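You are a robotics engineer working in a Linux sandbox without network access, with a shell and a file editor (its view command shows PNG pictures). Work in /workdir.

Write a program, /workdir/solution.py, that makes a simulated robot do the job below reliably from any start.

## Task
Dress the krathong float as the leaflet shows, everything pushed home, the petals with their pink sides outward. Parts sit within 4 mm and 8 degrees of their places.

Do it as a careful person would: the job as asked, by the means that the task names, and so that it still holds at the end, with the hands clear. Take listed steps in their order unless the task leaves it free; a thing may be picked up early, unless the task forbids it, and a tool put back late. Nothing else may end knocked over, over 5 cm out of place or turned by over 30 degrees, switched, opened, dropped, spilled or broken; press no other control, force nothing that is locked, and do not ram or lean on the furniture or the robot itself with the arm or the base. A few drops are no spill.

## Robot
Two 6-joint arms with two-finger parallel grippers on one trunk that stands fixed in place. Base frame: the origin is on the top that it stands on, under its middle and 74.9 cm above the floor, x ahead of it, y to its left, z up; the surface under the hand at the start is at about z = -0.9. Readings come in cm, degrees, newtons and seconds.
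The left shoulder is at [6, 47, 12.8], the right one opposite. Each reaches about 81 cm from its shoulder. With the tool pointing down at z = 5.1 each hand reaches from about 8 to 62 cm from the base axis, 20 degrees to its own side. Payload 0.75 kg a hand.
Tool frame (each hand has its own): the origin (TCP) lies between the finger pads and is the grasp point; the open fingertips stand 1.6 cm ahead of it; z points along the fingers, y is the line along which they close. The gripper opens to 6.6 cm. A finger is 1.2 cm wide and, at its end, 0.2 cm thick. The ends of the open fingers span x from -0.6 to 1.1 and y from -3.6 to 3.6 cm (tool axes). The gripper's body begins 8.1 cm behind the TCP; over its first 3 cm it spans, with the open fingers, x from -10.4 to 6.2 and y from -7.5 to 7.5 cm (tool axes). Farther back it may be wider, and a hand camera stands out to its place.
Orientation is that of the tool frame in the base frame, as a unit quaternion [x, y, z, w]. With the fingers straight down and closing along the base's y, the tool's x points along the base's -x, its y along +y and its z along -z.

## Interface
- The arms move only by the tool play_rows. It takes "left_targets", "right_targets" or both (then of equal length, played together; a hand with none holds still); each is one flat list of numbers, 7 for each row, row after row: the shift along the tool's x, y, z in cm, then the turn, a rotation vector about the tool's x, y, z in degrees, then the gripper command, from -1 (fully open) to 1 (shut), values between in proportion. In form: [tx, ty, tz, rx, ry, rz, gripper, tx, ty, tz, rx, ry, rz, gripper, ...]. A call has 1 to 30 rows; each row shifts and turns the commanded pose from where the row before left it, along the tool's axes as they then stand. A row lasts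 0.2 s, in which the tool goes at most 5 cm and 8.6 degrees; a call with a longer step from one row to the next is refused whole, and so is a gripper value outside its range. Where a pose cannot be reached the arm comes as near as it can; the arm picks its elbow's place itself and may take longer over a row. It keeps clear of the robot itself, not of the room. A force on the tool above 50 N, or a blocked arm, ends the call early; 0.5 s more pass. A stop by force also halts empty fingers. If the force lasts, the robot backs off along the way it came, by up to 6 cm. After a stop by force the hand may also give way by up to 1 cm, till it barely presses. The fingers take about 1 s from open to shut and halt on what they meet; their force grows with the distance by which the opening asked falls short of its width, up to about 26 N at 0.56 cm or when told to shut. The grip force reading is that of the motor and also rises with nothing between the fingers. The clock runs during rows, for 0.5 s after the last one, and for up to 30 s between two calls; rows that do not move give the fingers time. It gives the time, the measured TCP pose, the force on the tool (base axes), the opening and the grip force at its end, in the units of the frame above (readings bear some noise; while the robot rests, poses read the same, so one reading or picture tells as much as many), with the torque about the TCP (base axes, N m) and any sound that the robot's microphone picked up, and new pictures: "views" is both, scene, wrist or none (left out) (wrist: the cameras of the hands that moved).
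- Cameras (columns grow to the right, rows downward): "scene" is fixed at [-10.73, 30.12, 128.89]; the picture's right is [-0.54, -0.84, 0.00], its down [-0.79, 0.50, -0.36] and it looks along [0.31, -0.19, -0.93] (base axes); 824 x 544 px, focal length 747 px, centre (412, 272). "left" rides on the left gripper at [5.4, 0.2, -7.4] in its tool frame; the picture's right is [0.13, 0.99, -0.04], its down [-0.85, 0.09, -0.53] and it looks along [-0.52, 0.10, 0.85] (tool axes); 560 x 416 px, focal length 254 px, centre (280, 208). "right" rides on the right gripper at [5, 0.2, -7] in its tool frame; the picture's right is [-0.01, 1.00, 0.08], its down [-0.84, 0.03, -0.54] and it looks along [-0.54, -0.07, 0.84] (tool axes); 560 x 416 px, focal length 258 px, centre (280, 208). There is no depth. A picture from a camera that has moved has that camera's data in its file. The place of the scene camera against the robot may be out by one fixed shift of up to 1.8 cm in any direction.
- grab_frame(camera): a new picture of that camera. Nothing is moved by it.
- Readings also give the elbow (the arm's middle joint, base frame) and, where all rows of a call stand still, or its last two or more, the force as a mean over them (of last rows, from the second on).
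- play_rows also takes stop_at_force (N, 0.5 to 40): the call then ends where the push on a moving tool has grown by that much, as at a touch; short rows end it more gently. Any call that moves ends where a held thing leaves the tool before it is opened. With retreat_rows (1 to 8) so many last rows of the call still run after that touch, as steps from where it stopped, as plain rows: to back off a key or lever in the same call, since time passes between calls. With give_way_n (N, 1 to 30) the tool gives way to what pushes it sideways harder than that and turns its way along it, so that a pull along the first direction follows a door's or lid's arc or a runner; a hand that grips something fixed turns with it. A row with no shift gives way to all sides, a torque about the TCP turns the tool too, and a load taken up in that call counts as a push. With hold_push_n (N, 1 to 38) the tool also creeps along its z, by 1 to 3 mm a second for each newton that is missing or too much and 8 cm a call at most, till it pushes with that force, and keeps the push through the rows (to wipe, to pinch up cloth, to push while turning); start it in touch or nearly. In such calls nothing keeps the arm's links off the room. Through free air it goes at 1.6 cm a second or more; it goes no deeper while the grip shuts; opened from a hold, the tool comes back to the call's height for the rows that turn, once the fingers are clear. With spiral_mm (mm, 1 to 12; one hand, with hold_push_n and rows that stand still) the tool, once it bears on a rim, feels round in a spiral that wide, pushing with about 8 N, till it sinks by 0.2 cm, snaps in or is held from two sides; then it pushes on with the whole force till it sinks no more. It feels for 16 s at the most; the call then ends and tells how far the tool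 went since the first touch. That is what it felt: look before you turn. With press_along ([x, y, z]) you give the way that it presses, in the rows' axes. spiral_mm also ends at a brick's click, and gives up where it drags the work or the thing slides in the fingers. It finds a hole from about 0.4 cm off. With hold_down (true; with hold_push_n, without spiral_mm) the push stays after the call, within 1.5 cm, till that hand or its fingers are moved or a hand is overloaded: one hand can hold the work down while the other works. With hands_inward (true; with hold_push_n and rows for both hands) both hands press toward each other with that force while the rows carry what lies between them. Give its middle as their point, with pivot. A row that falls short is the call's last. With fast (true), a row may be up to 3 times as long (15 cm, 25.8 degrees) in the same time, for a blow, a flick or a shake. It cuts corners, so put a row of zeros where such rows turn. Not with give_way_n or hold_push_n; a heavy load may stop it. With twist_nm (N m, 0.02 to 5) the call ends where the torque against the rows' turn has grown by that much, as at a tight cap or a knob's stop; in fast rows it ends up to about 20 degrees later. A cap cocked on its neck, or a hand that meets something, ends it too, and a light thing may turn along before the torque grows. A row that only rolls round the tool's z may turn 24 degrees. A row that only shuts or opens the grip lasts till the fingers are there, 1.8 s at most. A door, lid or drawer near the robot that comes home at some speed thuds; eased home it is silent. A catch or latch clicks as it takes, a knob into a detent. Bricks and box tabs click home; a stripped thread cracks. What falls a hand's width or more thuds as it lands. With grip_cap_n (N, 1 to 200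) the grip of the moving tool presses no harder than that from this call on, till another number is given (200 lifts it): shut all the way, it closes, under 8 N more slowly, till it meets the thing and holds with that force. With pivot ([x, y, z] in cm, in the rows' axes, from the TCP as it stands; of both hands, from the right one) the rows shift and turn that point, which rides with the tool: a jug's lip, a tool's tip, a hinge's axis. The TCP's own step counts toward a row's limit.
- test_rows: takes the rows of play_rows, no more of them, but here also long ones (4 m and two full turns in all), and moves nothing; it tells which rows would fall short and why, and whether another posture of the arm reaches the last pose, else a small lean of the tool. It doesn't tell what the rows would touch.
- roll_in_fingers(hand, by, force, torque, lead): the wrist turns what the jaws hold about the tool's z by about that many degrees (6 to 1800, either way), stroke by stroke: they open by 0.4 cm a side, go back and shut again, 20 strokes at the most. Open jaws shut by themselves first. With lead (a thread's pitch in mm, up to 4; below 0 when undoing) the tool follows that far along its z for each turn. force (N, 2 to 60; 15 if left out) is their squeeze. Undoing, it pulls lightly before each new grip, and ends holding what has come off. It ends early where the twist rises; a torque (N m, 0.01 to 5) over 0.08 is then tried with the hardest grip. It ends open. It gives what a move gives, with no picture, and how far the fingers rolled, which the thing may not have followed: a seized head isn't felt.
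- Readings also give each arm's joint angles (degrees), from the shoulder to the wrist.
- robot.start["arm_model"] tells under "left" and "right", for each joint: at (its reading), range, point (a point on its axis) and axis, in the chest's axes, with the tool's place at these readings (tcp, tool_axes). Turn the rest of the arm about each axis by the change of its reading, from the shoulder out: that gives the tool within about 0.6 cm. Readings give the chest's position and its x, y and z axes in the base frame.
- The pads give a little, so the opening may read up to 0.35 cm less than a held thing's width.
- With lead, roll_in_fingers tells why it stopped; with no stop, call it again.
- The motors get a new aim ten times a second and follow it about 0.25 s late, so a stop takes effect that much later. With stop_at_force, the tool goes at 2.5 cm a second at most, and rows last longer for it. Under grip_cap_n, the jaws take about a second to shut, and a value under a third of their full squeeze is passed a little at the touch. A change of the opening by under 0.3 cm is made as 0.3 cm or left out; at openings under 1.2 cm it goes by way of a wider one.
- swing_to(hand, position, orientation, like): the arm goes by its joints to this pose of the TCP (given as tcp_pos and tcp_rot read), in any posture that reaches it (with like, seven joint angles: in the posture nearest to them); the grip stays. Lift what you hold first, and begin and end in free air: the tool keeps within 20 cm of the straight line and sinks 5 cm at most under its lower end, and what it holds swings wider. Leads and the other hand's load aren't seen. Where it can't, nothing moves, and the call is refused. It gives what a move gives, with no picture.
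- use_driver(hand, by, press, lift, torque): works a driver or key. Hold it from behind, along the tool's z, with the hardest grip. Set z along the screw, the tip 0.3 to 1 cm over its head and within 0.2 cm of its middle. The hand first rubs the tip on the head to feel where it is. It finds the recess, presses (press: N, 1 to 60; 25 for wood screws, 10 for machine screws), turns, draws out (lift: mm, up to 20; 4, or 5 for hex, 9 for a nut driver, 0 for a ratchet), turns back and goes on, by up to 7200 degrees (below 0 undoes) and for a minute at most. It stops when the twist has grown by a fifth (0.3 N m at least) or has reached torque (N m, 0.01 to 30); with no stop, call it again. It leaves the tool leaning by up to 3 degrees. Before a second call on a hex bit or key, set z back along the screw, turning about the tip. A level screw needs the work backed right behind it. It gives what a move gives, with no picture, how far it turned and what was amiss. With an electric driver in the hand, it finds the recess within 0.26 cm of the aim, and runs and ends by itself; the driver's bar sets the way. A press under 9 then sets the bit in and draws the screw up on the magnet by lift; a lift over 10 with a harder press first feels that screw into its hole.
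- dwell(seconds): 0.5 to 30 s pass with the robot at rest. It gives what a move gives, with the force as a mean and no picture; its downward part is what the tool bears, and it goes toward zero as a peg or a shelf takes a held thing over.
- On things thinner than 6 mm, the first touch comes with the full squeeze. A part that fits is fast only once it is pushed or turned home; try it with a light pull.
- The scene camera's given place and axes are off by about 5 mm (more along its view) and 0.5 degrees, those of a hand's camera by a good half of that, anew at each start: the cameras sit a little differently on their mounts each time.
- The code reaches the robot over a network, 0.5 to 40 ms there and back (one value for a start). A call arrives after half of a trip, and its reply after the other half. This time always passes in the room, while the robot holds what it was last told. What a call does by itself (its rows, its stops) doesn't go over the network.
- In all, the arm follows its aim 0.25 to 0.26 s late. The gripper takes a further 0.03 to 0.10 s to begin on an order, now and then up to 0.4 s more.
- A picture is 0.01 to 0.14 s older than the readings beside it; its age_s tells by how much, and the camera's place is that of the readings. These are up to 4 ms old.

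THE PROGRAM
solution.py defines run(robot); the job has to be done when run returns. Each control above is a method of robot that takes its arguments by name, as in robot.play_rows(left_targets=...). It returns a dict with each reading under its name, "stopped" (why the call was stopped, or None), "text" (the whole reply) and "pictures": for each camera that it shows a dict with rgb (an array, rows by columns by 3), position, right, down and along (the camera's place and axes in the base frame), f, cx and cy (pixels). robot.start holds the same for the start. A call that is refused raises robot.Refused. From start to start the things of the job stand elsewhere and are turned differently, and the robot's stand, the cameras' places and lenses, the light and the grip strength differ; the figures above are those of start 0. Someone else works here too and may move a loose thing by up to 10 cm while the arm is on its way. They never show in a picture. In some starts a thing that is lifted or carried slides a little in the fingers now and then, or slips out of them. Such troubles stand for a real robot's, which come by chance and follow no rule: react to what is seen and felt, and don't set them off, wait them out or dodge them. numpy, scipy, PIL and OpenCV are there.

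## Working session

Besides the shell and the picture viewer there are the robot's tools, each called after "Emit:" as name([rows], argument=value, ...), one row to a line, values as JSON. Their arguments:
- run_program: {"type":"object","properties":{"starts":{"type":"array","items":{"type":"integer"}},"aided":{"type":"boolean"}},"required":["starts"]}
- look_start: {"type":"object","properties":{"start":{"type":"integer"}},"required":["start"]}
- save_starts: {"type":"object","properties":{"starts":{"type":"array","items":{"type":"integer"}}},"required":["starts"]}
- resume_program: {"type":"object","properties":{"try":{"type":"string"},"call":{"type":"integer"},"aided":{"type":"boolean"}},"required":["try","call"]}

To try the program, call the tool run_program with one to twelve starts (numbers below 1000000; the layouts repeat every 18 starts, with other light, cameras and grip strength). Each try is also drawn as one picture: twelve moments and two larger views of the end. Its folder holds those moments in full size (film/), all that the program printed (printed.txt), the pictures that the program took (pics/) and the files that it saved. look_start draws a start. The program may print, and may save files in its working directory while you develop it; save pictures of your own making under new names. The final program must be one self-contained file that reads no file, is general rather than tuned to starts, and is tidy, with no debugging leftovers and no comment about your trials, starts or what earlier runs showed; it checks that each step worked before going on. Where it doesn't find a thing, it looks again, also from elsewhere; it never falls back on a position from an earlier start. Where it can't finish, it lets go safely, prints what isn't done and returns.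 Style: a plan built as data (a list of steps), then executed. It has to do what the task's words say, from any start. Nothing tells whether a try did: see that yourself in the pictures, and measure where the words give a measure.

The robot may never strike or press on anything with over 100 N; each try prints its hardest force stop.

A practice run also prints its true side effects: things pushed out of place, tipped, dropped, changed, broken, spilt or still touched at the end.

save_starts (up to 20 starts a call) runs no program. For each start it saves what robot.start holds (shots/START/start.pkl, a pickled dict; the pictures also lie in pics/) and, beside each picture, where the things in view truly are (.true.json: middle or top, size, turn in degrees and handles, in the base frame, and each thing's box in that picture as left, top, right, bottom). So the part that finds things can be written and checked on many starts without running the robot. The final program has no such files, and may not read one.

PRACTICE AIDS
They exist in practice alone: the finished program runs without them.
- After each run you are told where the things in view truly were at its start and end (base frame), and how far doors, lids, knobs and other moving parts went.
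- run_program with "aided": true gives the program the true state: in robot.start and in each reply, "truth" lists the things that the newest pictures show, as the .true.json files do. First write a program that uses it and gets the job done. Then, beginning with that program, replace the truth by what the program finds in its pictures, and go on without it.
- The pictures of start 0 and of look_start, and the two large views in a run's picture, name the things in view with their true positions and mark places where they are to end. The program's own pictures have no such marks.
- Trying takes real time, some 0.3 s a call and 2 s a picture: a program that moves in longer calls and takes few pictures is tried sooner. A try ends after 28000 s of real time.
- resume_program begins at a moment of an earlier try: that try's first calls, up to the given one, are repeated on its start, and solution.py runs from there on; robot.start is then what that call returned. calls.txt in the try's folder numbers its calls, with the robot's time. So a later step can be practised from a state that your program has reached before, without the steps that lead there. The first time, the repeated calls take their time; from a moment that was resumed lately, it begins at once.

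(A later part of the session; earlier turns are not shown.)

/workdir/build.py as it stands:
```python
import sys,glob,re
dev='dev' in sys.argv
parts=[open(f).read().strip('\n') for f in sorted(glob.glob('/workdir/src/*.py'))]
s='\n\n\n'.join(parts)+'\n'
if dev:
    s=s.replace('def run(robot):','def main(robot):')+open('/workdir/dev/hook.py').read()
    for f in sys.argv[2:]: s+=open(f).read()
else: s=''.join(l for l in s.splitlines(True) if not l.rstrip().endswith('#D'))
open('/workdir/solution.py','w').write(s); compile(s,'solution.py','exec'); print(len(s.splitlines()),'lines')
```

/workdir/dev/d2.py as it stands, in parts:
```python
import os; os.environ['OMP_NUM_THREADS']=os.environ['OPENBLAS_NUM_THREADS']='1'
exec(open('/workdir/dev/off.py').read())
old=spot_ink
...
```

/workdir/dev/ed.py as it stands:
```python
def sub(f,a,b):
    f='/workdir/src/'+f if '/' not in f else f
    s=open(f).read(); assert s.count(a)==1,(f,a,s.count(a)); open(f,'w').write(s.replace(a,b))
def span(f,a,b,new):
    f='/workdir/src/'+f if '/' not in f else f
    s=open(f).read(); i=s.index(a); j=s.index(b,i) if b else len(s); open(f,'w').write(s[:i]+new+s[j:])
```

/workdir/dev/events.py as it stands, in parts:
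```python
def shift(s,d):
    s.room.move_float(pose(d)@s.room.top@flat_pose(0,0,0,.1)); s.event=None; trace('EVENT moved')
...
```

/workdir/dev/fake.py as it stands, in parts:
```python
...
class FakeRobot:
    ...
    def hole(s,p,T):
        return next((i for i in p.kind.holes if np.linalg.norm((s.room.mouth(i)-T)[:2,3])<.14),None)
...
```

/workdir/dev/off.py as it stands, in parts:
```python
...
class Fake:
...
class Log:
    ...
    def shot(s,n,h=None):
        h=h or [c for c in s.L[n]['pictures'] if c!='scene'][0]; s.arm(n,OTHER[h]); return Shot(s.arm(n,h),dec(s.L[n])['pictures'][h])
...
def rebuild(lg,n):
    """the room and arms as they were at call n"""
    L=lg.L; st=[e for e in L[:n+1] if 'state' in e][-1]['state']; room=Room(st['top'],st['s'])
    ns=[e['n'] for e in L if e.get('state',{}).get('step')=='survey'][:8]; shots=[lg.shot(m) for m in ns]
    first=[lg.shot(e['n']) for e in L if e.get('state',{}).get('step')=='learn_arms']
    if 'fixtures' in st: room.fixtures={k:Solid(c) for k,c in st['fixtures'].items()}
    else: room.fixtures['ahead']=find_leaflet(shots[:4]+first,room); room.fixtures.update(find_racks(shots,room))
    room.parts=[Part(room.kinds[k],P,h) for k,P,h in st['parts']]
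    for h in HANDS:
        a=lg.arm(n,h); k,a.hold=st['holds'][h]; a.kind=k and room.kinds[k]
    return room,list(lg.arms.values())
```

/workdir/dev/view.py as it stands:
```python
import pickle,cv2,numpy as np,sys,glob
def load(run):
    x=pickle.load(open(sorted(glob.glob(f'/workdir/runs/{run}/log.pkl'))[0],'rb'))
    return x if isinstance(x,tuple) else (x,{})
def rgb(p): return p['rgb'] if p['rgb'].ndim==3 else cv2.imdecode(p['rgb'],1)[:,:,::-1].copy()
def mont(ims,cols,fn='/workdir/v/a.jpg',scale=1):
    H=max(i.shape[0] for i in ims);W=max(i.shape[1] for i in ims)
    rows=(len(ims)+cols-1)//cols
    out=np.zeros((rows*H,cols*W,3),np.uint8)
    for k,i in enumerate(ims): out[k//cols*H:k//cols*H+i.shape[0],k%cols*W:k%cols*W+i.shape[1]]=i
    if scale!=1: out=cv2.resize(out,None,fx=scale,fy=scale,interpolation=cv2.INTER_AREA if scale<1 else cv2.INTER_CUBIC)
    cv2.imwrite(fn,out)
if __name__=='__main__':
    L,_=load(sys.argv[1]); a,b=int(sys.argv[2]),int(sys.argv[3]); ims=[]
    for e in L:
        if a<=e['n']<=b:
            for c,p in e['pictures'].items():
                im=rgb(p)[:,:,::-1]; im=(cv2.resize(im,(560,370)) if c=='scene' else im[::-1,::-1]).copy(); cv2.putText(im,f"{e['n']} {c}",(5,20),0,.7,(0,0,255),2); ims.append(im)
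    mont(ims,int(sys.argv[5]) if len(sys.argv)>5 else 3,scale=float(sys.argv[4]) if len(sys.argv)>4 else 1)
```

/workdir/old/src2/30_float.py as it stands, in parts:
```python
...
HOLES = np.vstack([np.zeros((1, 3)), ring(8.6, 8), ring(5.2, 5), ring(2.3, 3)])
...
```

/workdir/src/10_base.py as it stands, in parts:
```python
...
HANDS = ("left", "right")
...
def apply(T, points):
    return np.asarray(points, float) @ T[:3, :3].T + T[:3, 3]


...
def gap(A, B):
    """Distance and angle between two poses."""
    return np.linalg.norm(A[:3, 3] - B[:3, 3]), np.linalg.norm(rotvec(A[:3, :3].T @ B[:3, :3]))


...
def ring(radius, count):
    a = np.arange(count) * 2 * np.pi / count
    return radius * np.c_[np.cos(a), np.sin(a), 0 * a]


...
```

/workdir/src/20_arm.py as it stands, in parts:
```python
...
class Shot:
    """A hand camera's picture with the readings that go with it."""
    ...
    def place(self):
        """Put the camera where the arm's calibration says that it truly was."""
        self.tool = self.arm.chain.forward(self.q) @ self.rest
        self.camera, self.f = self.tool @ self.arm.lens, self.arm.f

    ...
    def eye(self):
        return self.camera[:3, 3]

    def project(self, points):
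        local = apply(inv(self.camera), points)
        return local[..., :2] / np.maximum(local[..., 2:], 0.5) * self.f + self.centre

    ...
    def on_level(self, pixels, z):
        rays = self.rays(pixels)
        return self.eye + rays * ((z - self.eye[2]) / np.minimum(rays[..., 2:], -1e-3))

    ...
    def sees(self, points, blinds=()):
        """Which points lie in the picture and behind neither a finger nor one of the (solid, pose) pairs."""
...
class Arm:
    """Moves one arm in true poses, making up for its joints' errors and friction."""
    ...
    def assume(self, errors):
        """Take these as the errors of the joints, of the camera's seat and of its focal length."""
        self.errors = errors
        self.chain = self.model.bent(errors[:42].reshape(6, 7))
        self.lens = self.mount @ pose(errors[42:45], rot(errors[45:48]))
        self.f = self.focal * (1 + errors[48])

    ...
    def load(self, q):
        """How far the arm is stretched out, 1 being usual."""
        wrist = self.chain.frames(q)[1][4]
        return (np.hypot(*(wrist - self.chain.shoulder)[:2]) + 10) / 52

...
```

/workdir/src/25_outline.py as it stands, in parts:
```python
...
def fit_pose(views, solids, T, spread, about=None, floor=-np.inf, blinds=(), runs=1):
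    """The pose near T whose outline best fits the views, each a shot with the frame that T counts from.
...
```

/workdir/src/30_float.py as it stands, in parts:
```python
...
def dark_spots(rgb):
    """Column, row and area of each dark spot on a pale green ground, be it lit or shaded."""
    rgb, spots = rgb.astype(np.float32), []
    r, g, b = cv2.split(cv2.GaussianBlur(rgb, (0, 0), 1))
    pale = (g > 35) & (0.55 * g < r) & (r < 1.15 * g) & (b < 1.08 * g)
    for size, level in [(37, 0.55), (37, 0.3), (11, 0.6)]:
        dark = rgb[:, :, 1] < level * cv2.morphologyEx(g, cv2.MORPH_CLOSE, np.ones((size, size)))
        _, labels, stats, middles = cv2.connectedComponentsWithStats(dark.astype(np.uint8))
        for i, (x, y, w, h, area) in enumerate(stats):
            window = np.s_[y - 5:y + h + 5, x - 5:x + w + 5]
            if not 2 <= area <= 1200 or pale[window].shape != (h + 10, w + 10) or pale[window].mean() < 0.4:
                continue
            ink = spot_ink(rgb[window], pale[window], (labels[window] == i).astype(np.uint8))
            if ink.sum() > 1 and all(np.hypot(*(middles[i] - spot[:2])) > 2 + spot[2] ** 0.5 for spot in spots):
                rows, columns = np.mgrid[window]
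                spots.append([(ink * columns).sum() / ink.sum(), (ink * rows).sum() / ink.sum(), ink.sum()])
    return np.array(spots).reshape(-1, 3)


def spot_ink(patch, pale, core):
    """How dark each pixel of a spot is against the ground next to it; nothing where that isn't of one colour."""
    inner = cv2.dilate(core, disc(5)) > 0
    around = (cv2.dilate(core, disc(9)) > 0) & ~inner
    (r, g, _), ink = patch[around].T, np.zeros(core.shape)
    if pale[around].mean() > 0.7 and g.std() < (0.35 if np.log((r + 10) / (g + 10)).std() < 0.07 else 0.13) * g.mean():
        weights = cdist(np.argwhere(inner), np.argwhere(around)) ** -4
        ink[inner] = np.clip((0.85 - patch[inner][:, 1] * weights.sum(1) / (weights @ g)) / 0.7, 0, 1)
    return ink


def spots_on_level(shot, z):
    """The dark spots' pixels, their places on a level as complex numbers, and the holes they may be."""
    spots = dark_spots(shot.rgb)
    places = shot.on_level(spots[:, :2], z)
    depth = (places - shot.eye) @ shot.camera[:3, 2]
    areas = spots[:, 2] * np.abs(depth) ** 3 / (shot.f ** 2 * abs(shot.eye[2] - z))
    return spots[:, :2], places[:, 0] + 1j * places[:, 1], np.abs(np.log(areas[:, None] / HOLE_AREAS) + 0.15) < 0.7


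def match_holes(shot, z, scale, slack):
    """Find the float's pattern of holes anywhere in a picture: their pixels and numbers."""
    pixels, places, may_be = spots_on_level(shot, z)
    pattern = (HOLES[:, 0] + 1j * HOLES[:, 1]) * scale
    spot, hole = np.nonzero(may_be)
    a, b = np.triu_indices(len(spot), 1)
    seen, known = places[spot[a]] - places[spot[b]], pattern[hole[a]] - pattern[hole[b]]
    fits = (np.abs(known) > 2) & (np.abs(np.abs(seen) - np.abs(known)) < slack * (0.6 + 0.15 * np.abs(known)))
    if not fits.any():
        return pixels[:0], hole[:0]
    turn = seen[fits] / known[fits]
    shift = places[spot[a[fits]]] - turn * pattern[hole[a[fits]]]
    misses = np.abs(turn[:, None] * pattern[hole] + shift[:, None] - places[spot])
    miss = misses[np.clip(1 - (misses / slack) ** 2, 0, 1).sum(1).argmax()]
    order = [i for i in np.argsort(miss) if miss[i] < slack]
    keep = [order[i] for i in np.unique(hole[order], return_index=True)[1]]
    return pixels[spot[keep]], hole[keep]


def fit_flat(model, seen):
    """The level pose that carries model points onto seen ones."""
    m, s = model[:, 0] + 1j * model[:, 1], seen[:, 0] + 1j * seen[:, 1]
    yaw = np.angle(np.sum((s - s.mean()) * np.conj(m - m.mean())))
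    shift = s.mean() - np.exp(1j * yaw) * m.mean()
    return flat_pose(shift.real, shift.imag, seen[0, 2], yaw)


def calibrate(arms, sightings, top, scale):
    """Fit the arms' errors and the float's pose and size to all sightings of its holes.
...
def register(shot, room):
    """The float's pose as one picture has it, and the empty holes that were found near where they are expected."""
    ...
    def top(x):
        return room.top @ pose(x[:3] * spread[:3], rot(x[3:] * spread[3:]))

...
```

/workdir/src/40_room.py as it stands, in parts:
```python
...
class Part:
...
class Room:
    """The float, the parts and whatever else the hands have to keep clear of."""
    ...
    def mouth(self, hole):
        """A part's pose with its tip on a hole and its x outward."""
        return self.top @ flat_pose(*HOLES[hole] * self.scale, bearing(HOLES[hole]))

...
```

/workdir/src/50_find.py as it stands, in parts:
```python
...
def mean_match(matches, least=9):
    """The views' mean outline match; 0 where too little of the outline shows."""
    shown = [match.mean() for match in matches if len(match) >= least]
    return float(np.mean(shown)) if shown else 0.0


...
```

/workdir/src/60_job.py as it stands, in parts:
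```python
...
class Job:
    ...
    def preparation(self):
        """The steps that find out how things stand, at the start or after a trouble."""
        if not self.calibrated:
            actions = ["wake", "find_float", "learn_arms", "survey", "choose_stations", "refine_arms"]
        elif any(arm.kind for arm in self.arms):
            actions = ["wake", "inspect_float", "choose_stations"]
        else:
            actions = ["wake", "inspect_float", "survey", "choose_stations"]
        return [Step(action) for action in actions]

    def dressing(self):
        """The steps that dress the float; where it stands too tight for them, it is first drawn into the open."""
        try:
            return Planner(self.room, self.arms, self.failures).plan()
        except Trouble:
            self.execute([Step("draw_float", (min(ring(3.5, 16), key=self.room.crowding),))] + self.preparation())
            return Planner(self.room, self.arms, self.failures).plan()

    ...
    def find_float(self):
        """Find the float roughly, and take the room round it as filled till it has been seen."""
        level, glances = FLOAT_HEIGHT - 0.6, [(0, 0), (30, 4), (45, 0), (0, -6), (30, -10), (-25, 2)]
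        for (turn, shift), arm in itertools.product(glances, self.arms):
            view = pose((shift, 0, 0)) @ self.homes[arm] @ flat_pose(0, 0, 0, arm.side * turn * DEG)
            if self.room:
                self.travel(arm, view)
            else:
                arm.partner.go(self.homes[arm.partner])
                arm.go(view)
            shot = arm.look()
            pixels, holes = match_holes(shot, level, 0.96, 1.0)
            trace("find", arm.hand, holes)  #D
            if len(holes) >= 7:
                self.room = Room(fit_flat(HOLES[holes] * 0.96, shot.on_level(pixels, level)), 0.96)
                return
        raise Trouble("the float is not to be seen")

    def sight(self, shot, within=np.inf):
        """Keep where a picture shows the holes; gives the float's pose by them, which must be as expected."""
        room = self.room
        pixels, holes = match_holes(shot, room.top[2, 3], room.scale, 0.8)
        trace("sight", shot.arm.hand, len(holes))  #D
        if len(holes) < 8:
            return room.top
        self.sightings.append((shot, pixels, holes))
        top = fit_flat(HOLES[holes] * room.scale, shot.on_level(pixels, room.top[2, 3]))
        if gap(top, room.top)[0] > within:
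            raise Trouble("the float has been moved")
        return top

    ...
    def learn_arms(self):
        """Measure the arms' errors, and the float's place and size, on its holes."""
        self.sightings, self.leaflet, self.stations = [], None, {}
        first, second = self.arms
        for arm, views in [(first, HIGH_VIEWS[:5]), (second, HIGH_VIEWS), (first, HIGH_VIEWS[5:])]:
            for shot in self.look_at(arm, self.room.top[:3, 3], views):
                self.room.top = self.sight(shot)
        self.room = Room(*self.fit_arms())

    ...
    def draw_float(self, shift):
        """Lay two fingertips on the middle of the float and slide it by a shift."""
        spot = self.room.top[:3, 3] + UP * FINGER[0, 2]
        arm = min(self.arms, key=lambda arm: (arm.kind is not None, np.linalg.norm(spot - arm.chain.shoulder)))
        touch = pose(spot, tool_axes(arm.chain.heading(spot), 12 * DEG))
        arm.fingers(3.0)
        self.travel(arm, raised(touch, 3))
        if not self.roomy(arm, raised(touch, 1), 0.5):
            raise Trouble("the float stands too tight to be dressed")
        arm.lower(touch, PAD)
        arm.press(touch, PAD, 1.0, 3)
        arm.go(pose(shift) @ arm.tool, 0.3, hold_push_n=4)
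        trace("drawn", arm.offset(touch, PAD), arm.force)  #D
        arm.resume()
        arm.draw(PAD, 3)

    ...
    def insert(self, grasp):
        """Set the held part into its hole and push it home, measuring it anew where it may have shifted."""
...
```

```bash
cd /workdir && cat > dev/d4.py <<'EOF'
import os,gc; os.environ['OMP_NUM_THREADS']=os.environ['OPENBLAS_NUM_THREADS']='1'
exec(open('/workdir/dev/off.py').read())
def trace(*a): pass
src=open('/workdir/old/30_float_018.py').read()
def variant(*subs):
    s=src
    for a,b in subs: assert a in s,a; s=s.replace(a,b)
    return compile(s,'v','exec')
INK='np.clip((0.85 - patch[inner][:, 1] * weights.sum(1) / (weights @ g)) / 0.7, 0, 1)'
L=lambda t,d:(INK,f'np.clip(({t} - (patch[inner][:, 1] * weights.sum(1) / (weights @ g))**2.2) / {d}, 0, 1)')
V=[variant(),variant(L(.92,.88),('+ 0.15) < 0.7',') < 0.7')),variant(L(.82,.78),('+ 0.15) < 0.7','+ 0.1) < 0.7')),variant(L(.85,.8),('+ 0.15) < 0.7','+ 0.1) < 0.7'),('(11, 0.6)]','(11, 0.6), (7, 0.75)]'))]
runs=sorted(os.path.basename(d) for d in glob.glob('/workdir/runs/01[89]_start*'))[int(sys.argv[1])::2]
for name in runs:
    lg=sh=E=S=H=sights=arms=room=None; gc.collect(); lg=Log(name); arms=list(lg.arms.values()); err=[a.errors for a in arms]
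    last=[e for e in lg.L if e.get('state',{}).get('step') in('learn_arms','refine_arms')][-1]
    E=[e for e in lg.L if e.get('state',{}).get('step') in('learn_arms','refine_arms') and gap(e['state']['top'],last['state']['top'])[0]<4][-36:]
    S=[lg.shot(e['n']) for e in E]; top,s=last['state']['top'],last['state']['s']; out=name[4:]
    H=[(lg.shot(k[1][0][0]),lg.L[k[1][0][0]]['state'],k[3]) for k in lg.ex['kept'] if k[0]=='hover']; room=Room(top,s); ref=None
    for v in V:
        exec(v)
        for a,e in zip(arms,err): a.assume(e)
        for sh in S: sh.place()
        n=own=0; pos=[]
        for sh,st,T in H:
            room.top,room.scale=st['top'],st['s']; room.parts=[Part(room.kinds[k],P,h) for k,P,h in st['parts']]
            t,f=register(sh,room); h=np.argmin([np.linalg.norm((room.mouth(i)-T)[:2,3]) for i in range(17)]); n+=len(f); own+=h in f; pos.append(apply(t,HOLES[h]*s)[:2] if len(f)>1 else [np.nan]*2)
        pos=np.array(pos).reshape(-1,2); ref=pos if ref is None else ref
        sights=[(sh,*match_holes(sh,top[2,3],s,.8)) for sh in S]; sights=[x for x in sights if len(x[2])>=8]
        _,_,m=calibrate(arms,sights,top,s)
        out+=' | %d %.3f %d %d/%d %.2f'%(sum(len(x[2]) for x in sights),np.mean(m),n,own,len(H),np.nanmax(np.linalg.norm(pos-ref,axis=1),initial=0))
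    print(out,flush=True)
EOF
cp src/30_float.py old/30_float_018.py; (python dev/d4.py 0 & python dev/d4.py 1; wait) 2>&1 | tail -20
```

```text
start543 | 536 0.119 90 19/19 0.00 | 538 0.117 90 19/19 0.00 | 539 0.118 90 19/19 0.00 | 540 0.117 90 19/19 0.00
start540 | 536 0.106 106 24/24 0.00 | 537 0.107 106 24/24 0.00 | 538 0.107 106 24/24 0.00 | 538 0.107 106 24/24 0.00
start545 | 449 0.113 90 22/22 0.00 | 487 0.128 90 22/22 0.01 | 487 0.125 90 22/22 0.01 | 526 0.122 90 22/22 0.01
start544 | 546 0.107 73 11/19 0.00 | 553 0.106 73 11/19 0.01 | 553 0.107 73 11/19 0.00 | 554 0.106 73 11/19 0.00
start547 | 523 0.110 62 12/19 0.00 | 524 0.108 62 12/19 0.00 | 524 0.108 62 12/19 0.00 | 524 0.108 62 12/19 0.00
start546 | 468 0.113 93 18/19 0.00 | 509 0.113 93 18/19 0.01 | 509 0.113 93 18/19 0.01 | 523 0.110 93 18/19 0.01
start551 | 537 0.110 88 19/22 0.00 | 548 0.117 88 19/22 0.00 | 548 0.120 88 19/22 0.00 | 565 0.102 88 19/22 0.00
start548 | 532 0.111 98 19/21 0.00 | 551 0.098 98 19/21 0.00 | 552 0.100 98 19/21 0.00 | 562 0.096 98 19/21 0.00
start555 | 476 0.110 136 31/34 0.00 | 539 0.145 136 31/34 0.01 | 538 0.158 136 31/34 0.01 | 557 0.145 136 31/34 0.01
start553 | 318 0.092 100 20/21 0.00 | 448 0.095 101 20/21 0.01 | 447 0.098 101 20/21 0.00 | 482 0.100 101 20/21 0.01
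start557 | 302 0.114 81 23/23 0.00 | 447 0.120 85 23/23 0.01 | 445 0.120 85 23/23 0.01 | 496 0.125 85 23/23 0.01
start15 | 161 0.066 0 0/0 0.00 | 244 0.072 0 0/0 0.00 | 244 0.073 0 0/0 0.00 | 254 0.071 0 0/0 0.00
start556 | 529 0.109 110 24/26 0.00 | 532 0.111 110 24/26 0.01 | 532 0.111 110 24/26 0.01 | 541 0.112 111 25/26 0.03
start13 | 256 0.079 0 0/0 0.00 | 256 0.077 0 0/0 0.00 | 256 0.078 0 0/0 0.00 | 256 0.077 0 0/0 0.00
start16 | 244 0.080 0 0/0 0.00 | 244 0.080 0 0/0 0.00 | 244 0.080 0 0/0 0.00 | 244 0.081 0 0/0 0.00
```

```bash
cd /workdir && python - <<'EOF'
import sys; sys.path.insert(0,'/workdir/dev')
from ed import *
f='src/30_float.py'
sub(f,'''        ink[inner] = np.clip((0.85 - patch[inner][:, 1] * weights.sum(1) / (weights @ g)) / 0.7, 0, 1)''','''        light = (patch[inner][:, 1] * weights.sum(1) / (weights @ g)) ** 2.2  # blur keeps the sum of this
        ink[inner] = np.clip((0.85 - light) / 0.8, 0, 1)''')
sub(f,'+ 0.15) < 0.7','+ 0.1) < 0.7')
sub(f,'(11, 0.6)]','(11, 0.6), (7, 0.75)]')
sub(f,'    spot, hole = np.nonzero(may_be)\n','    hole, spot = np.nonzero(may_be.T)\n')
span(f,'    turn = seen[fits] / known[fits]','    order = [i for i in np.argsort(miss)','''    turns, firsts = seen[fits] / known[fits], np.unique(hole, return_index=True)[1]
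    misses = (np.abs(turn * (pattern[hole] - pattern[hole[i]]) + places[spot[i]] - places[spot])
              for turn, i in zip(turns, a[fits]))
    miss = min(misses, key=lambda miss: np.sum(np.minimum.reduceat(miss, firsts).clip(max=slack) ** 2))
''')
EOF
sed -n 45,68p src/30_float.py; ls shots | wc -l; cat > dev/d5.py <<'EOF'
import os,gc,json; os.environ['OMP_NUM_THREADS']=os.environ['OPENBLAS_NUM_THREADS']='1'
exec(open('/workdir/dev/off.py').read())
for d in sorted(glob.glob('/workdir/shots/*'),key=lambda d:int(d.split('/')[-1])):
    st=pickle.load(open(d+'/start.pkl','rb')); arms=[Arm(Fake(st),h) for h in HANDS]; arms[0].partner,arms[1].partner=arms[::-1]
    fl=[t for f in glob.glob(d+'/pics/*.true.json') for t in json.load(open(f))['things'] if 'float' in t['name']][0]; out=d.split('/')[-1]+':'
    for a in arms:
        sh=Shot(a,st['pictures'][a.hand]); t=time.time(); px,hs=match_holes(sh,3.4,.96,1.0)
        e=np.linalg.norm(fit_flat(HOLES[hs]*.96,sh.on_level(px,3.4))[:2,3]-fl['centre'][:2]) if len(hs) else 99
        out+=' %d/%d(%.0f)'%(len(hs),e,time.time()-t)
    print(out,end='; ')
EOF
python dev/d5.py
```

```text
    """The dark spots' pixels, their places on a level as complex numbers, and the holes they may be."""
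    spots = dark_spots(shot.rgb)
    places = shot.on_level(spots[:, :2], z)
    depth = (places - shot.eye) @ shot.camera[:3, 2]
    areas = spots[:, 2] * np.abs(depth) ** 3 / (shot.f ** 2 * abs(shot.eye[2] - z))
    return spots[:, :2], places[:, 0] + 1j * places[:, 1], np.abs(np.log(areas[:, None] / HOLE_AREAS) + 0.1) < 0.7


def match_holes(shot, z, scale, slack):
    """Find the float's pattern of holes anywhere in a picture: their pixels and numbers."""
    pixels, places, may_be = spots_on_level(shot, z)
    pattern = (HOLES[:, 0] + 1j * HOLES[:, 1]) * scale
    hole, spot = np.nonzero(may_be.T)
    a, b = np.triu_indices(len(spot), 1)
    seen, known = places[spot[a]] - places[spot[b]], pattern[hole[a]] - pattern[hole[b]]
    fits = (np.abs(known) > 2) & (np.abs(np.abs(seen) - np.abs(known)) < slack * (0.6 + 0.15 * np.abs(known)))
    if not fits.any():
        return pixels[:0], hole[:0]
    turns, firsts = seen[fits] / known[fits], np.unique(hole, return_index=True)[1]
    misses = (np.abs(turn * (pattern[hole] - pattern[hole[i]]) + places[spot[i]] - places[spot])
              for turn, i in zip(turns, a[fits]))
    miss = min(misses, key=lambda miss: np.sum(np.minimum.reduceat(miss, firsts).clip(max=slack) ** 2))
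    order = [i for i in np.argsort(miss) if miss[i] < slack]
    keep = [order[i] for i in np.unique(hole[order], return_index=True)[1]]
18
0: 16/0(0) 16/3(0); 1: 17/2(0) 16/1(0); 2: 13/2(0) 13/1(0); 3: 14/0(0) 13/1(0); 4: 11/0(0) 13/0(0); 5: 17/1(0) 16/1(0); 6: 12/0(0) 13/1(0); 7: 17/0(0) 13/0(0); 8: 12/1(0) 11/0(0); 9: 11/0(0) 16/0(0); 10: 14/1(0) 15/0(0); 11: 11/2(0) 13/1(0); 12: 11/0(0) 14/0(0); 13: 14/1(0) 13/0(0); 14: 14/1(0) 14/0(0); 15: 14/0(0) 6/1(0); 16: 12/2(0) 13/0(0); 17: 15/2(0) 16/2(0); 
```

Emit:
save_starts(starts=[1000,1001,1002,1003,1004,1005,1006,1007,1008,1009,1010,1011,1012,1013,1014,1015,1016,1017,1018,1019])

```text
shots/1000: start.pkl, pics/000_scene.true.json, pics/000_right.true.json, pics/000_left.true.json
shots/1001: start.pkl, pics/000_scene.true.json, pics/000_right.true.json, pics/000_left.true.json
shots/1002: start.pkl, pics/000_scene.true.json, pics/000_right.true.json, pics/000_left.true.json
shots/1003: start.pkl, pics/000_scene.true.json, pics/000_right.true.json, pics/000_left.true.json
shots/1004: start.pkl, pics/000_scene.true.json, pics/000_right.true.json, pics/000_left.true.json
shots/1005: start.pkl, pics/000_scene.true.json, pics/000_right.true.json, pics/000_left.true.json
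shots/1006: start.pkl, pics/000_scene.true.json, pics/000_right.true.json, pics/000_left.true.json
shots/1007: start.pkl, pics/000_scene.true.json, pics/000_right.true.json, pics/000_left.true.json
shots/1008: start.pkl, pics/000_scene.true.json, pics/000_right.true.json, pics/000_left.true.json
shots/1009: start.pkl, pics/000_scene.true.json, pics/000_right.true.json, pics/000_left.true.json
shots/1010: start.pkl, pics/000_scene.true.json, pics/000_right.true.json, pics/000_left.true.json
shots/1011: start.pkl, pics/000_scene.true.json, pics/000_right.true.json, pics/000_left.true.json
shots/1012: start.pkl, pics/000_scene.true.json, pics/000_right.true.json, pics/000_left.true.json
shots/1013: start.pkl, pics/000_scene.true.json, pics/000_right.true.json, pics/000_left.true.json
shots/1014: start.pkl, pics/000_scene.true.json, pics/000_right.true.json, pics/000_left.true.json
shots/1015: start.pkl, pics/000_scene.true.json, pics/000_right.true.json, pics/000_left.true.json
shots/1016: start.pkl, pics/000_scene.true.json, pics/000_right.true.json, pics/000_left.true.json
shots/1017: start.pkl, pics/000_scene.true.json, pics/000_right.true.json, pics/000_left.true.json
shots/1018: start.pkl, pics/000_scene.true.json, pics/000_right.true.json, pics/000_left.true.json
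shots/1019: start.pkl, pics/000_scene.true.json, pics/000_right.true.json, pics/000_left.true.json
```

Emit:
save_starts(starts=[1020,1021,1022,1023,1024,1025,1026,1027,1028,1029,1030,1031,1032,1033,1034,1035,1036,1037,1038,1039])

```text
shots/1020: start.pkl, pics/000_scene.true.json, pics/000_right.true.json, pics/000_left.true.json
shots/1021: start.pkl, pics/000_scene.true.json, pics/000_right.true.json, pics/000_left.true.json
shots/1022: start.pkl, pics/000_scene.true.json, pics/000_right.true.json, pics/000_left.true.json
shots/1023: start.pkl, pics/000_scene.true.json, pics/000_right.true.json, pics/000_left.true.json
shots/1024: start.pkl, pics/000_scene.true.json, pics/000_right.true.json, pics/000_left.true.json
shots/1025: start.pkl, pics/000_scene.true.json, pics/000_right.true.json, pics/000_left.true.json
shots/1026: start.pkl, pics/000_scene.true.json, pics/000_right.true.json, pics/000_left.true.json
shots/1027: start.pkl, pics/000_scene.true.json, pics/000_right.true.json, pics/000_left.true.json
shots/1028: start.pkl, pics/000_scene.true.json, pics/000_right.true.json, pics/000_left.true.json
shots/1029: start.pkl, pics/000_scene.true.json, pics/000_right.true.json, pics/000_left.true.json
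shots/1030: start.pkl, pics/000_scene.true.json, pics/000_right.true.json, pics/000_left.true.json
shots/1031: start.pkl, pics/000_scene.true.json, pics/000_right.true.json, pics/000_left.true.json
shots/1032: start.pkl, pics/000_scene.true.json, pics/000_right.true.json, pics/000_left.true.json
shots/1033: start.pkl, pics/000_scene.true.json, pics/000_right.true.json, pics/000_left.true.json
shots/1034: start.pkl, pics/000_scene.true.json, pics/000_right.true.json, pics/000_left.true.json
shots/1035: start.pkl, pics/000_scene.true.json, pics/000_right.true.json, pics/000_left.true.json
shots/1036: start.pkl, pics/000_scene.true.json, pics/000_right.true.json, pics/000_left.true.json
shots/1037: start.pkl, pics/000_scene.true.json, pics/000_right.true.json, pics/000_left.true.json
shots/1038: start.pkl, pics/000_scene.true.json, pics/000_right.true.json, pics/000_left.true.json
shots/1039: start.pkl, pics/000_scene.true.json, pics/000_right.true.json, pics/000_left.true.json
```

Emit:
save_starts(starts=[1040,1041,1042,1043,1044,1045,1046,1047,1048,1049,1050,1051,1052,1053,1054,1055,1056,1057,1058,1059])

```text
shots/1040: start.pkl, pics/000_scene.true.json, pics/000_right.true.json, pics/000_left.true.json
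shots/1041: start.pkl, pics/000_scene.true.json, pics/000_right.true.json, pics/000_left.true.json
shots/1042: start.pkl, pics/000_scene.true.json, pics/000_right.true.json, pics/000_left.true.json
shots/1043: start.pkl, pics/000_scene.true.json, pics/000_right.true.json, pics/000_left.true.json
shots/1044: start.pkl, pics/000_scene.true.json, pics/000_right.true.json, pics/000_left.true.json
shots/1045: start.pkl, pics/000_scene.true.json, pics/000_right.true.json, pics/000_left.true.json
shots/1046: start.pkl, pics/000_scene.true.json, pics/000_right.true.json, pics/000_left.true.json
shots/1047: start.pkl, pics/000_scene.true.json, pics/000_right.true.json, pics/000_left.true.json
shots/1048: start.pkl, pics/000_scene.true.json, pics/000_right.true.json, pics/000_left.true.json
shots/1049: start.pkl, pics/000_scene.true.json, pics/000_right.true.json, pics/000_left.true.json
shots/1050: start.pkl, pics/000_scene.true.json, pics/000_right.true.json, pics/000_left.true.json
shots/1051: start.pkl, pics/000_scene.true.json, pics/000_right.true.json, pics/000_left.true.json
shots/1052: start.pkl, pics/000_scene.true.json, pics/000_right.true.json, pics/000_left.true.json
shots/1053: start.pkl, pics/000_scene.true.json, pics/000_right.true.json, pics/000_left.true.json
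shots/1054: start.pkl, pics/000_scene.true.json, pics/000_right.true.json, pics/000_left.true.json
shots/1055: start.pkl, pics/000_scene.true.json, pics/000_right.true.json, pics/000_left.true.json
shots/1056: start.pkl, pics/000_scene.true.json, pics/000_right.true.json, pics/000_left.true.json
shots/1057: start.pkl, pics/000_scene.true.json, pics/000_right.true.json, pics/000_left.true.json
shots/1058: start.pkl, pics/000_scene.true.json, pics/000_right.true.json, pics/000_left.true.json
shots/1059: start.pkl, pics/000_scene.true.json, pics/000_right.true.json, pics/000_left.true.json
```

```bash
cd /workdir && cat > dev/d6.py <<'EOF'
import os,gc,json; os.environ['OMP_NUM_THREADS']=os.environ['OPENBLAS_NUM_THREADS']='1'
exec(open('/workdir/dev/off.py').read())
R=[];N=[]
for d in sorted(glob.glob('/workdir/shots/*'),key=lambda d:int(d.split('/')[-1])):
    st=pickle.load(open(d+'/start.pkl','rb')); arms=[Arm(Fake(st),h) for h in HANDS]; arms[0].partner,arms[1].partner=arms[::-1]
    fl=[t for f in glob.glob(d+'/pics/*.true.json') for t in json.load(open(f))['things'] if 'float' in t['name']][0]
    for a in arms:
        sh=Shot(a,st['pictures'][a.hand]); px,hs=match_holes(sh,3.4,.96,1.0)
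        if not len(hs): print('none',d,a.hand); continue
        T=fit_flat(HOLES[hs]*.96,sh.on_level(px,3.4)); e=np.linalg.norm(T[:2,3]-fl['centre'][:2])
        P=apply(T,np.vstack([ring(r,40) for r in(3.5,4,6.5,7)])); p=sh.project(P[sh.sees(P)]).round().astype(int)
        c=np.median(sh.rgb[p[:,1],p[:,0]],0)+1.; g=sh.rgb[:,:,1].astype(np.float32); nz=np.median(np.abs(g-cv2.blur(g,(3,3))))
        gr=lambda s:np.hypot(*np.gradient(cv2.GaussianBlur(g,(0,0),s))); g1,g2=gr(.5),gr(1.5); m=g2>np.percentile(g2,99.5)
        cc=sh.rgb.astype(np.float32); cn=cc[:,:,0]-cc[:,:,1]; cn=np.median(np.abs(cv2.blur(cn,(2,2))-cv2.blur(cn,(6,6))))
        R.append([len(hs),e,c[1],np.log(c[0]/c[1]),np.log(c[2]/c[1]),nz,np.median(g1[m]/g2[m]),fl['size'][0],fl['foot_top_z'][1],cn,a.focal]); N.append(d.split('/')[-1]+a.hand[0])
R=np.array(R)
for i,k in enumerate('holes err bright r/g b/g noise sharp size top cnoise f'.split()):
    o=np.argsort(R[:,i]); f=lambda I:' '.join('%s:%.3g'%(N[j],R[j,i]) for j in I); print(k,f(o[:6]),'| %.3g |'%np.median(R[:,i]),f(o[-5:]))
EOF
python dev/d6.py
```

```text
holes 1041l:5 1059l:5 1042l:6 15r:6 1012l:6 1009l:7 | 13 | 1l:17 1033r:17 1031r:17 1027r:17 1009r:17
err 1056r:0.184 1008l:0.202 1051r:0.228 12r:0.241 4l:0.242 6l:0.274 | 1.14 | 0r:3.25 1008r:3.76 1026r:4.01 1044r:4.18 1041l:36.9
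bright 1r:121 16l:139 1028r:143 1007l:145 1009r:145 1013r:147 | 189 | 1004r:244 7r:247 14l:254 1021r:254 1055l:256
r/g 12l:-0.171 1006l:-0.159 14l:-0.157 12r:-0.157 1006r:-0.154 1031l:-0.151 | -0.0503 | 1018l:0.0448 1021l:0.0561 7l:0.0655 1034r:0.0761 1024l:0.101
b/g 1056l:-0.45 1038l:-0.415 1009r:-0.412 1024l:-0.4 1009l:-0.4 1012r:-0.395 | -0.235 | 1037r:-0.104 1026l:-0.103 1022r:-0.0976 1043r:-0.0683 1041l:0.0255
noise 4l:0.556 1019r:0.667 1r:0.667 1056l:0.667 1031l:0.667 1037l:0.667 | 1.11 | 1045l:1.78 1050r:1.78 1001l:1.89 1059r:1.89 1045r:2
sharp 1053r:1.44 1019r:1.46 1047r:1.46 1055r:1.47 1020r:1.47 1059l:1.47 | 1.82 | 1022l:2.18 1052r:2.18 1034r:2.19 1027r:2.21 1054l:2.24
size 1r:18.4 1l:18.4 1009l:18.4 1009r:18.4 1045l:18.4 1045r:18.4 | 19.1 | 1008r:19.9 1044l:19.9 1044r:19.9 1026l:19.9 1026r:19.9
top 3l:2.9 3r:2.9 15l:2.9 15r:2.9 1011l:2.9 1011r:2.9 | 3.45 | 1006l:3.9 1042r:3.9 1042l:3.9 1024l:3.9 1024r:3.9
cnoise 1056l:0.333 1019r:0.333 4l:0.333 3r:0.333 1022r:0.333 1016r:0.333 | 0.528 | 1055l:0.861 1050r:0.889 1020r:0.889 1045r:0.917 1059r:0.944
f 1003r:244 1039l:245 1005l:245 1051r:246 1038l:246 1028r:246 | 272 | 1024r:306 1018l:307 1038r:307 1025r:308 1047r:310
```

```bash
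cd /workdir && python - <<'EOF'
import sys; sys.path.insert(0,'/workdir/dev')
exec(open('/workdir/dev/off.py').read())
ims=[]
for n in '1041l 1059l 1042l 1012l 1055l 1021r'.split():
    st=pickle.load(open(f'shots/{n[:-1]}/start.pkl','rb')); r=st['pictures']['left' if n[-1]=='l' else 'right']['rgb']; im=r[:,:,::-1].copy()
    for x,y,a in dark_spots(r): cv2.circle(im,(int(x),int(y)),9,(0,0,255),1)
    cv2.putText(im,n,(5,20),0,.7,(0,0,255),2); ims.append(im[:330])
mont(ims,3,scale=.85)
EOF
```

```text
(no output)
```

View /workdir/v/a.jpg

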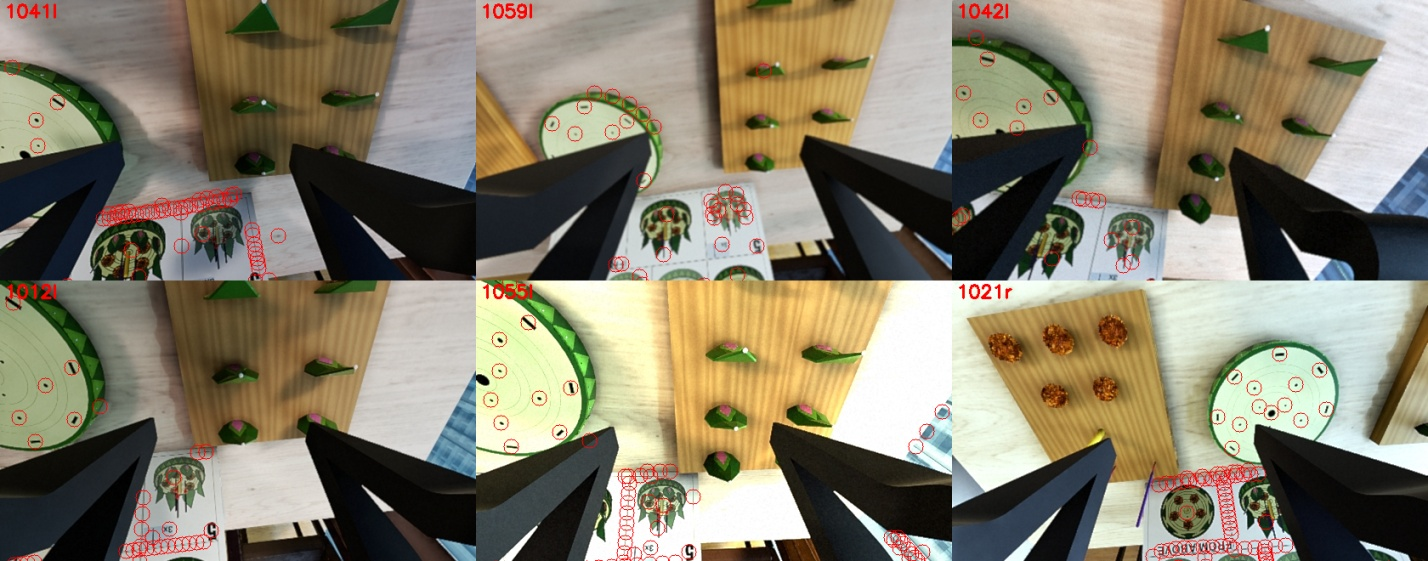

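```bash
cd /workdir && cat > dev/d7.py <<'EOF'
import os,gc,json; os.environ['OMP_NUM_THREADS']=os.environ['OPENBLAS_NUM_THREADS']='1'
exec(open('/workdir/dev/off.py').read())
orig=spots_on_level
def spots_on_level(sh,z):
    p,c,m=orig(sh,z); return p,c,m&(np.abs(c-complex(*fl['centre'][:2]))>lim)[:,None]
F=[];B=[]
for d in sorted(glob.glob('/workdir/shots/*'),key=lambda d:int(d.split('/')[-1])):
    st=pickle.load(open(d+'/start.pkl','rb')); arms=[Arm(Fake(st),h) for h in HANDS]; arms[0].partner,arms[1].partner=arms[::-1]
    fl=[t for f in glob.glob(d+'/pics/*.true.json') for t in json.load(open(f))['things'] if 'float' in t['name']][0]; b=[]
    for a in arms:
        sh=Shot(a,st['pictures'][a.hand]); lim=11.5; F.append(len(match_holes(sh,3.4,.96,1.0)[1])); lim=-1; b.append(len(match_holes(sh,3.4,.96,1.0)[1]))
    B.append(max(b))
print(np.bincount(F),np.bincount(B))
EOF
python dev/d7.py
```

```text
[ 0  0  0 13 25 47 37 20 11  2  0  1] [ 0  0  0  0  0  0  0  0  0  0  1  2  3 17 16 16 16  7]
```

```bash
cd /workdir && cat > dev/d7.py <<'EOF'
import os,gc,json; os.environ['OMP_NUM_THREADS']=os.environ['OPENBLAS_NUM_THREADS']='1'
exec(open('/workdir/dev/off.py').read())
mode=sys.argv[1]
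if 'n' in mode: exec(open('/workdir/src/30_float.py').read().replace(', (7, 0.75)]',']'))
orig=spots_on_level
def spots_on_level(sh,z):
    p,c,m=orig(sh,z)
    if 'c' in mode: m=m&((np.abs(c[:,None]-c)<1.8).sum(1)<3)[:,None]
    return p,c,m&(np.abs(c-complex(*fl['centre'][:2]))>lim)[:,None]
F=[];B=[];M=[[],[]]
for d in sorted(glob.glob('/workdir/shots/*'),key=lambda d:int(d.split('/')[-1])):
    st=pickle.load(open(d+'/start.pkl','rb')); arms=[Arm(Fake(st),h) for h in HANDS]; arms[0].partner,arms[1].partner=arms[::-1]
    fl=[t for f in glob.glob(d+'/pics/*.true.json') for t in json.load(open(f))['things'] if 'float' in t['name']][0]; b=[]
    for a in arms:
        sh=Shot(a,st['pictures'][a.hand])
        for lim,L,m in((11.5,F,M[0]),(-1,b,M[1])):
            px,hs=match_holes(sh,3.4,.96,1.0); L.append(len(hs))
            if 'o' in mode and len(hs)>=7:
                room=Room(fit_flat(HOLES[hs]*.96,sh.on_level(px,3.4)),.96)
                m.append(mean_match(fit_pose([(sh,np.eye(4))],[room.float],room.top,np.array([.7,.7,.7,.03,.03,1e-6]))[1]))
    B.append(max(b))
print(mode,np.bincount(F),np.bincount(B),np.sort(M[0])[-5:],np.sort(M[1])[:8])
EOF
(python dev/d7.py n & python dev/d7.py c; wait; python dev/d7.py nc & python dev/d7.py o; wait)
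```

```text
n [ 4  0 14 40 40 27 22  7  2] [ 0  0  0  0  0  0  0  0  0  0  1  3  6 19 13 16 15  5] [] []
c [ 0  0  1 18 43 45 33 13  3] [ 0  0  0  0  0  0  0  0  0  0  1  2  5 16 15 17 16  6] [] []
nc [ 5  0 14 52 45 26 13  1] [ 0  0  0  0  0  0  0  0  0  0  1  3  6 19 13 16 15  5] [] []
o [ 0  0  0 13 25 47 37 20 11  2  0  1] [ 0  0  0  0  0  0  0  0  0  0  1  2  3 17 16 16 16  7] [0.76 0.78 0.79 0.8  0.81] [0.48 0.48 0.5  0.52 0.52 0.55 0.56 0.56]
```

```bash
cd /workdir && python - <<'EOF'
import sys; sys.path.insert(0,'/workdir/dev')
from ed import *
f='src/30_float.py'
sub(f,'    hole, spot = np.nonzero(may_be.T)\n','''    lone = np.sum(np.abs(places[:, None] - places) < 1.7, axis=1) < 3  # spots of print come in crowds
    hole, spot = np.nonzero(may_be.T & lone)
''')
f='src/60_job.py'
sub(f,'if len(holes) >= 7:','if len(holes) >= 10:')
sub(f,'if len(holes) < 8:','if len(holes) < 9:')
sub(f,'def sight(self, shot, within=np.inf):','def sight(self, shot, within):')
sub(f,'self.room.top = self.sight(shot)','self.room.top = self.sight(shot, 12.0)')
sub(f,'min(ring(3.5, 16), key=self.room.crowding)','min(ring(4.5, 16), key=self.room.crowding)')
sub(f,'and slide it by a shift."""','and slide it along a shift, as far as the soft arm follows."""')
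EOF
python build.py dev; (timeout 500 python dev/fake.py 15,3 & timeout 500 python dev/fake.py 16,5 early; wait) 2>&1 | tail -20 | cut -c1-200; sed -n 95,125p dev/fake.py | cut -c1-260
```

```text
1867 lines
The krathong is dressed.
15 seated 17 hits 0 miss 0 noview 0 trouble 0 1041 1486 END 74.84 74.28
The krathong is dressed.
16 seated 17 hits 1 miss 0 noview 0 trouble 1 1039 1538 END 90.41 90.24
The krathong is dressed.
3 seated 17 hits 1 miss 0 noview 0 trouble 0 940 1334 END 81.42 155.2
The krathong is dressed.
5 seated 17 hits 0 miss 0 noview 0 trouble 1 999 1506 END 104.02 193.68
        if s.event: s.event(s,a)
        return s.reply([h] if views=='wrist' else [],text)
    def swing_to(s,hand,position,orientation,like):
        a=s.arms[hand]; a.qc=np.array(like)[JOINTS]*DEG; a.cmd=a.model.forward(a.qc); s.step(a); return s.reply()
if __name__=='__main__':
    ev=None
    if len(sys.argv)>2: exec(open('/workdir/dev/events.py').read()); ev=globals()[sys.argv[2]]
    for n in map(int,sys.argv[1].split(',')):
        d=f'/workdir/runs/F_start{n}_'; os.makedirs(d,exist_ok=True); os.chdir(d); r=FakeRobot(n,ev); run(r); T=open('trace.txt').read()
        print(n,'seated',len(r.room.seated()),'hits',T.count('HIT'),'miss',T.count('MISS'),'noview',T.count('no view'),'trouble',T.count('TROUBLE'),T.strip().split('\n')[-1],flush=True)
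```

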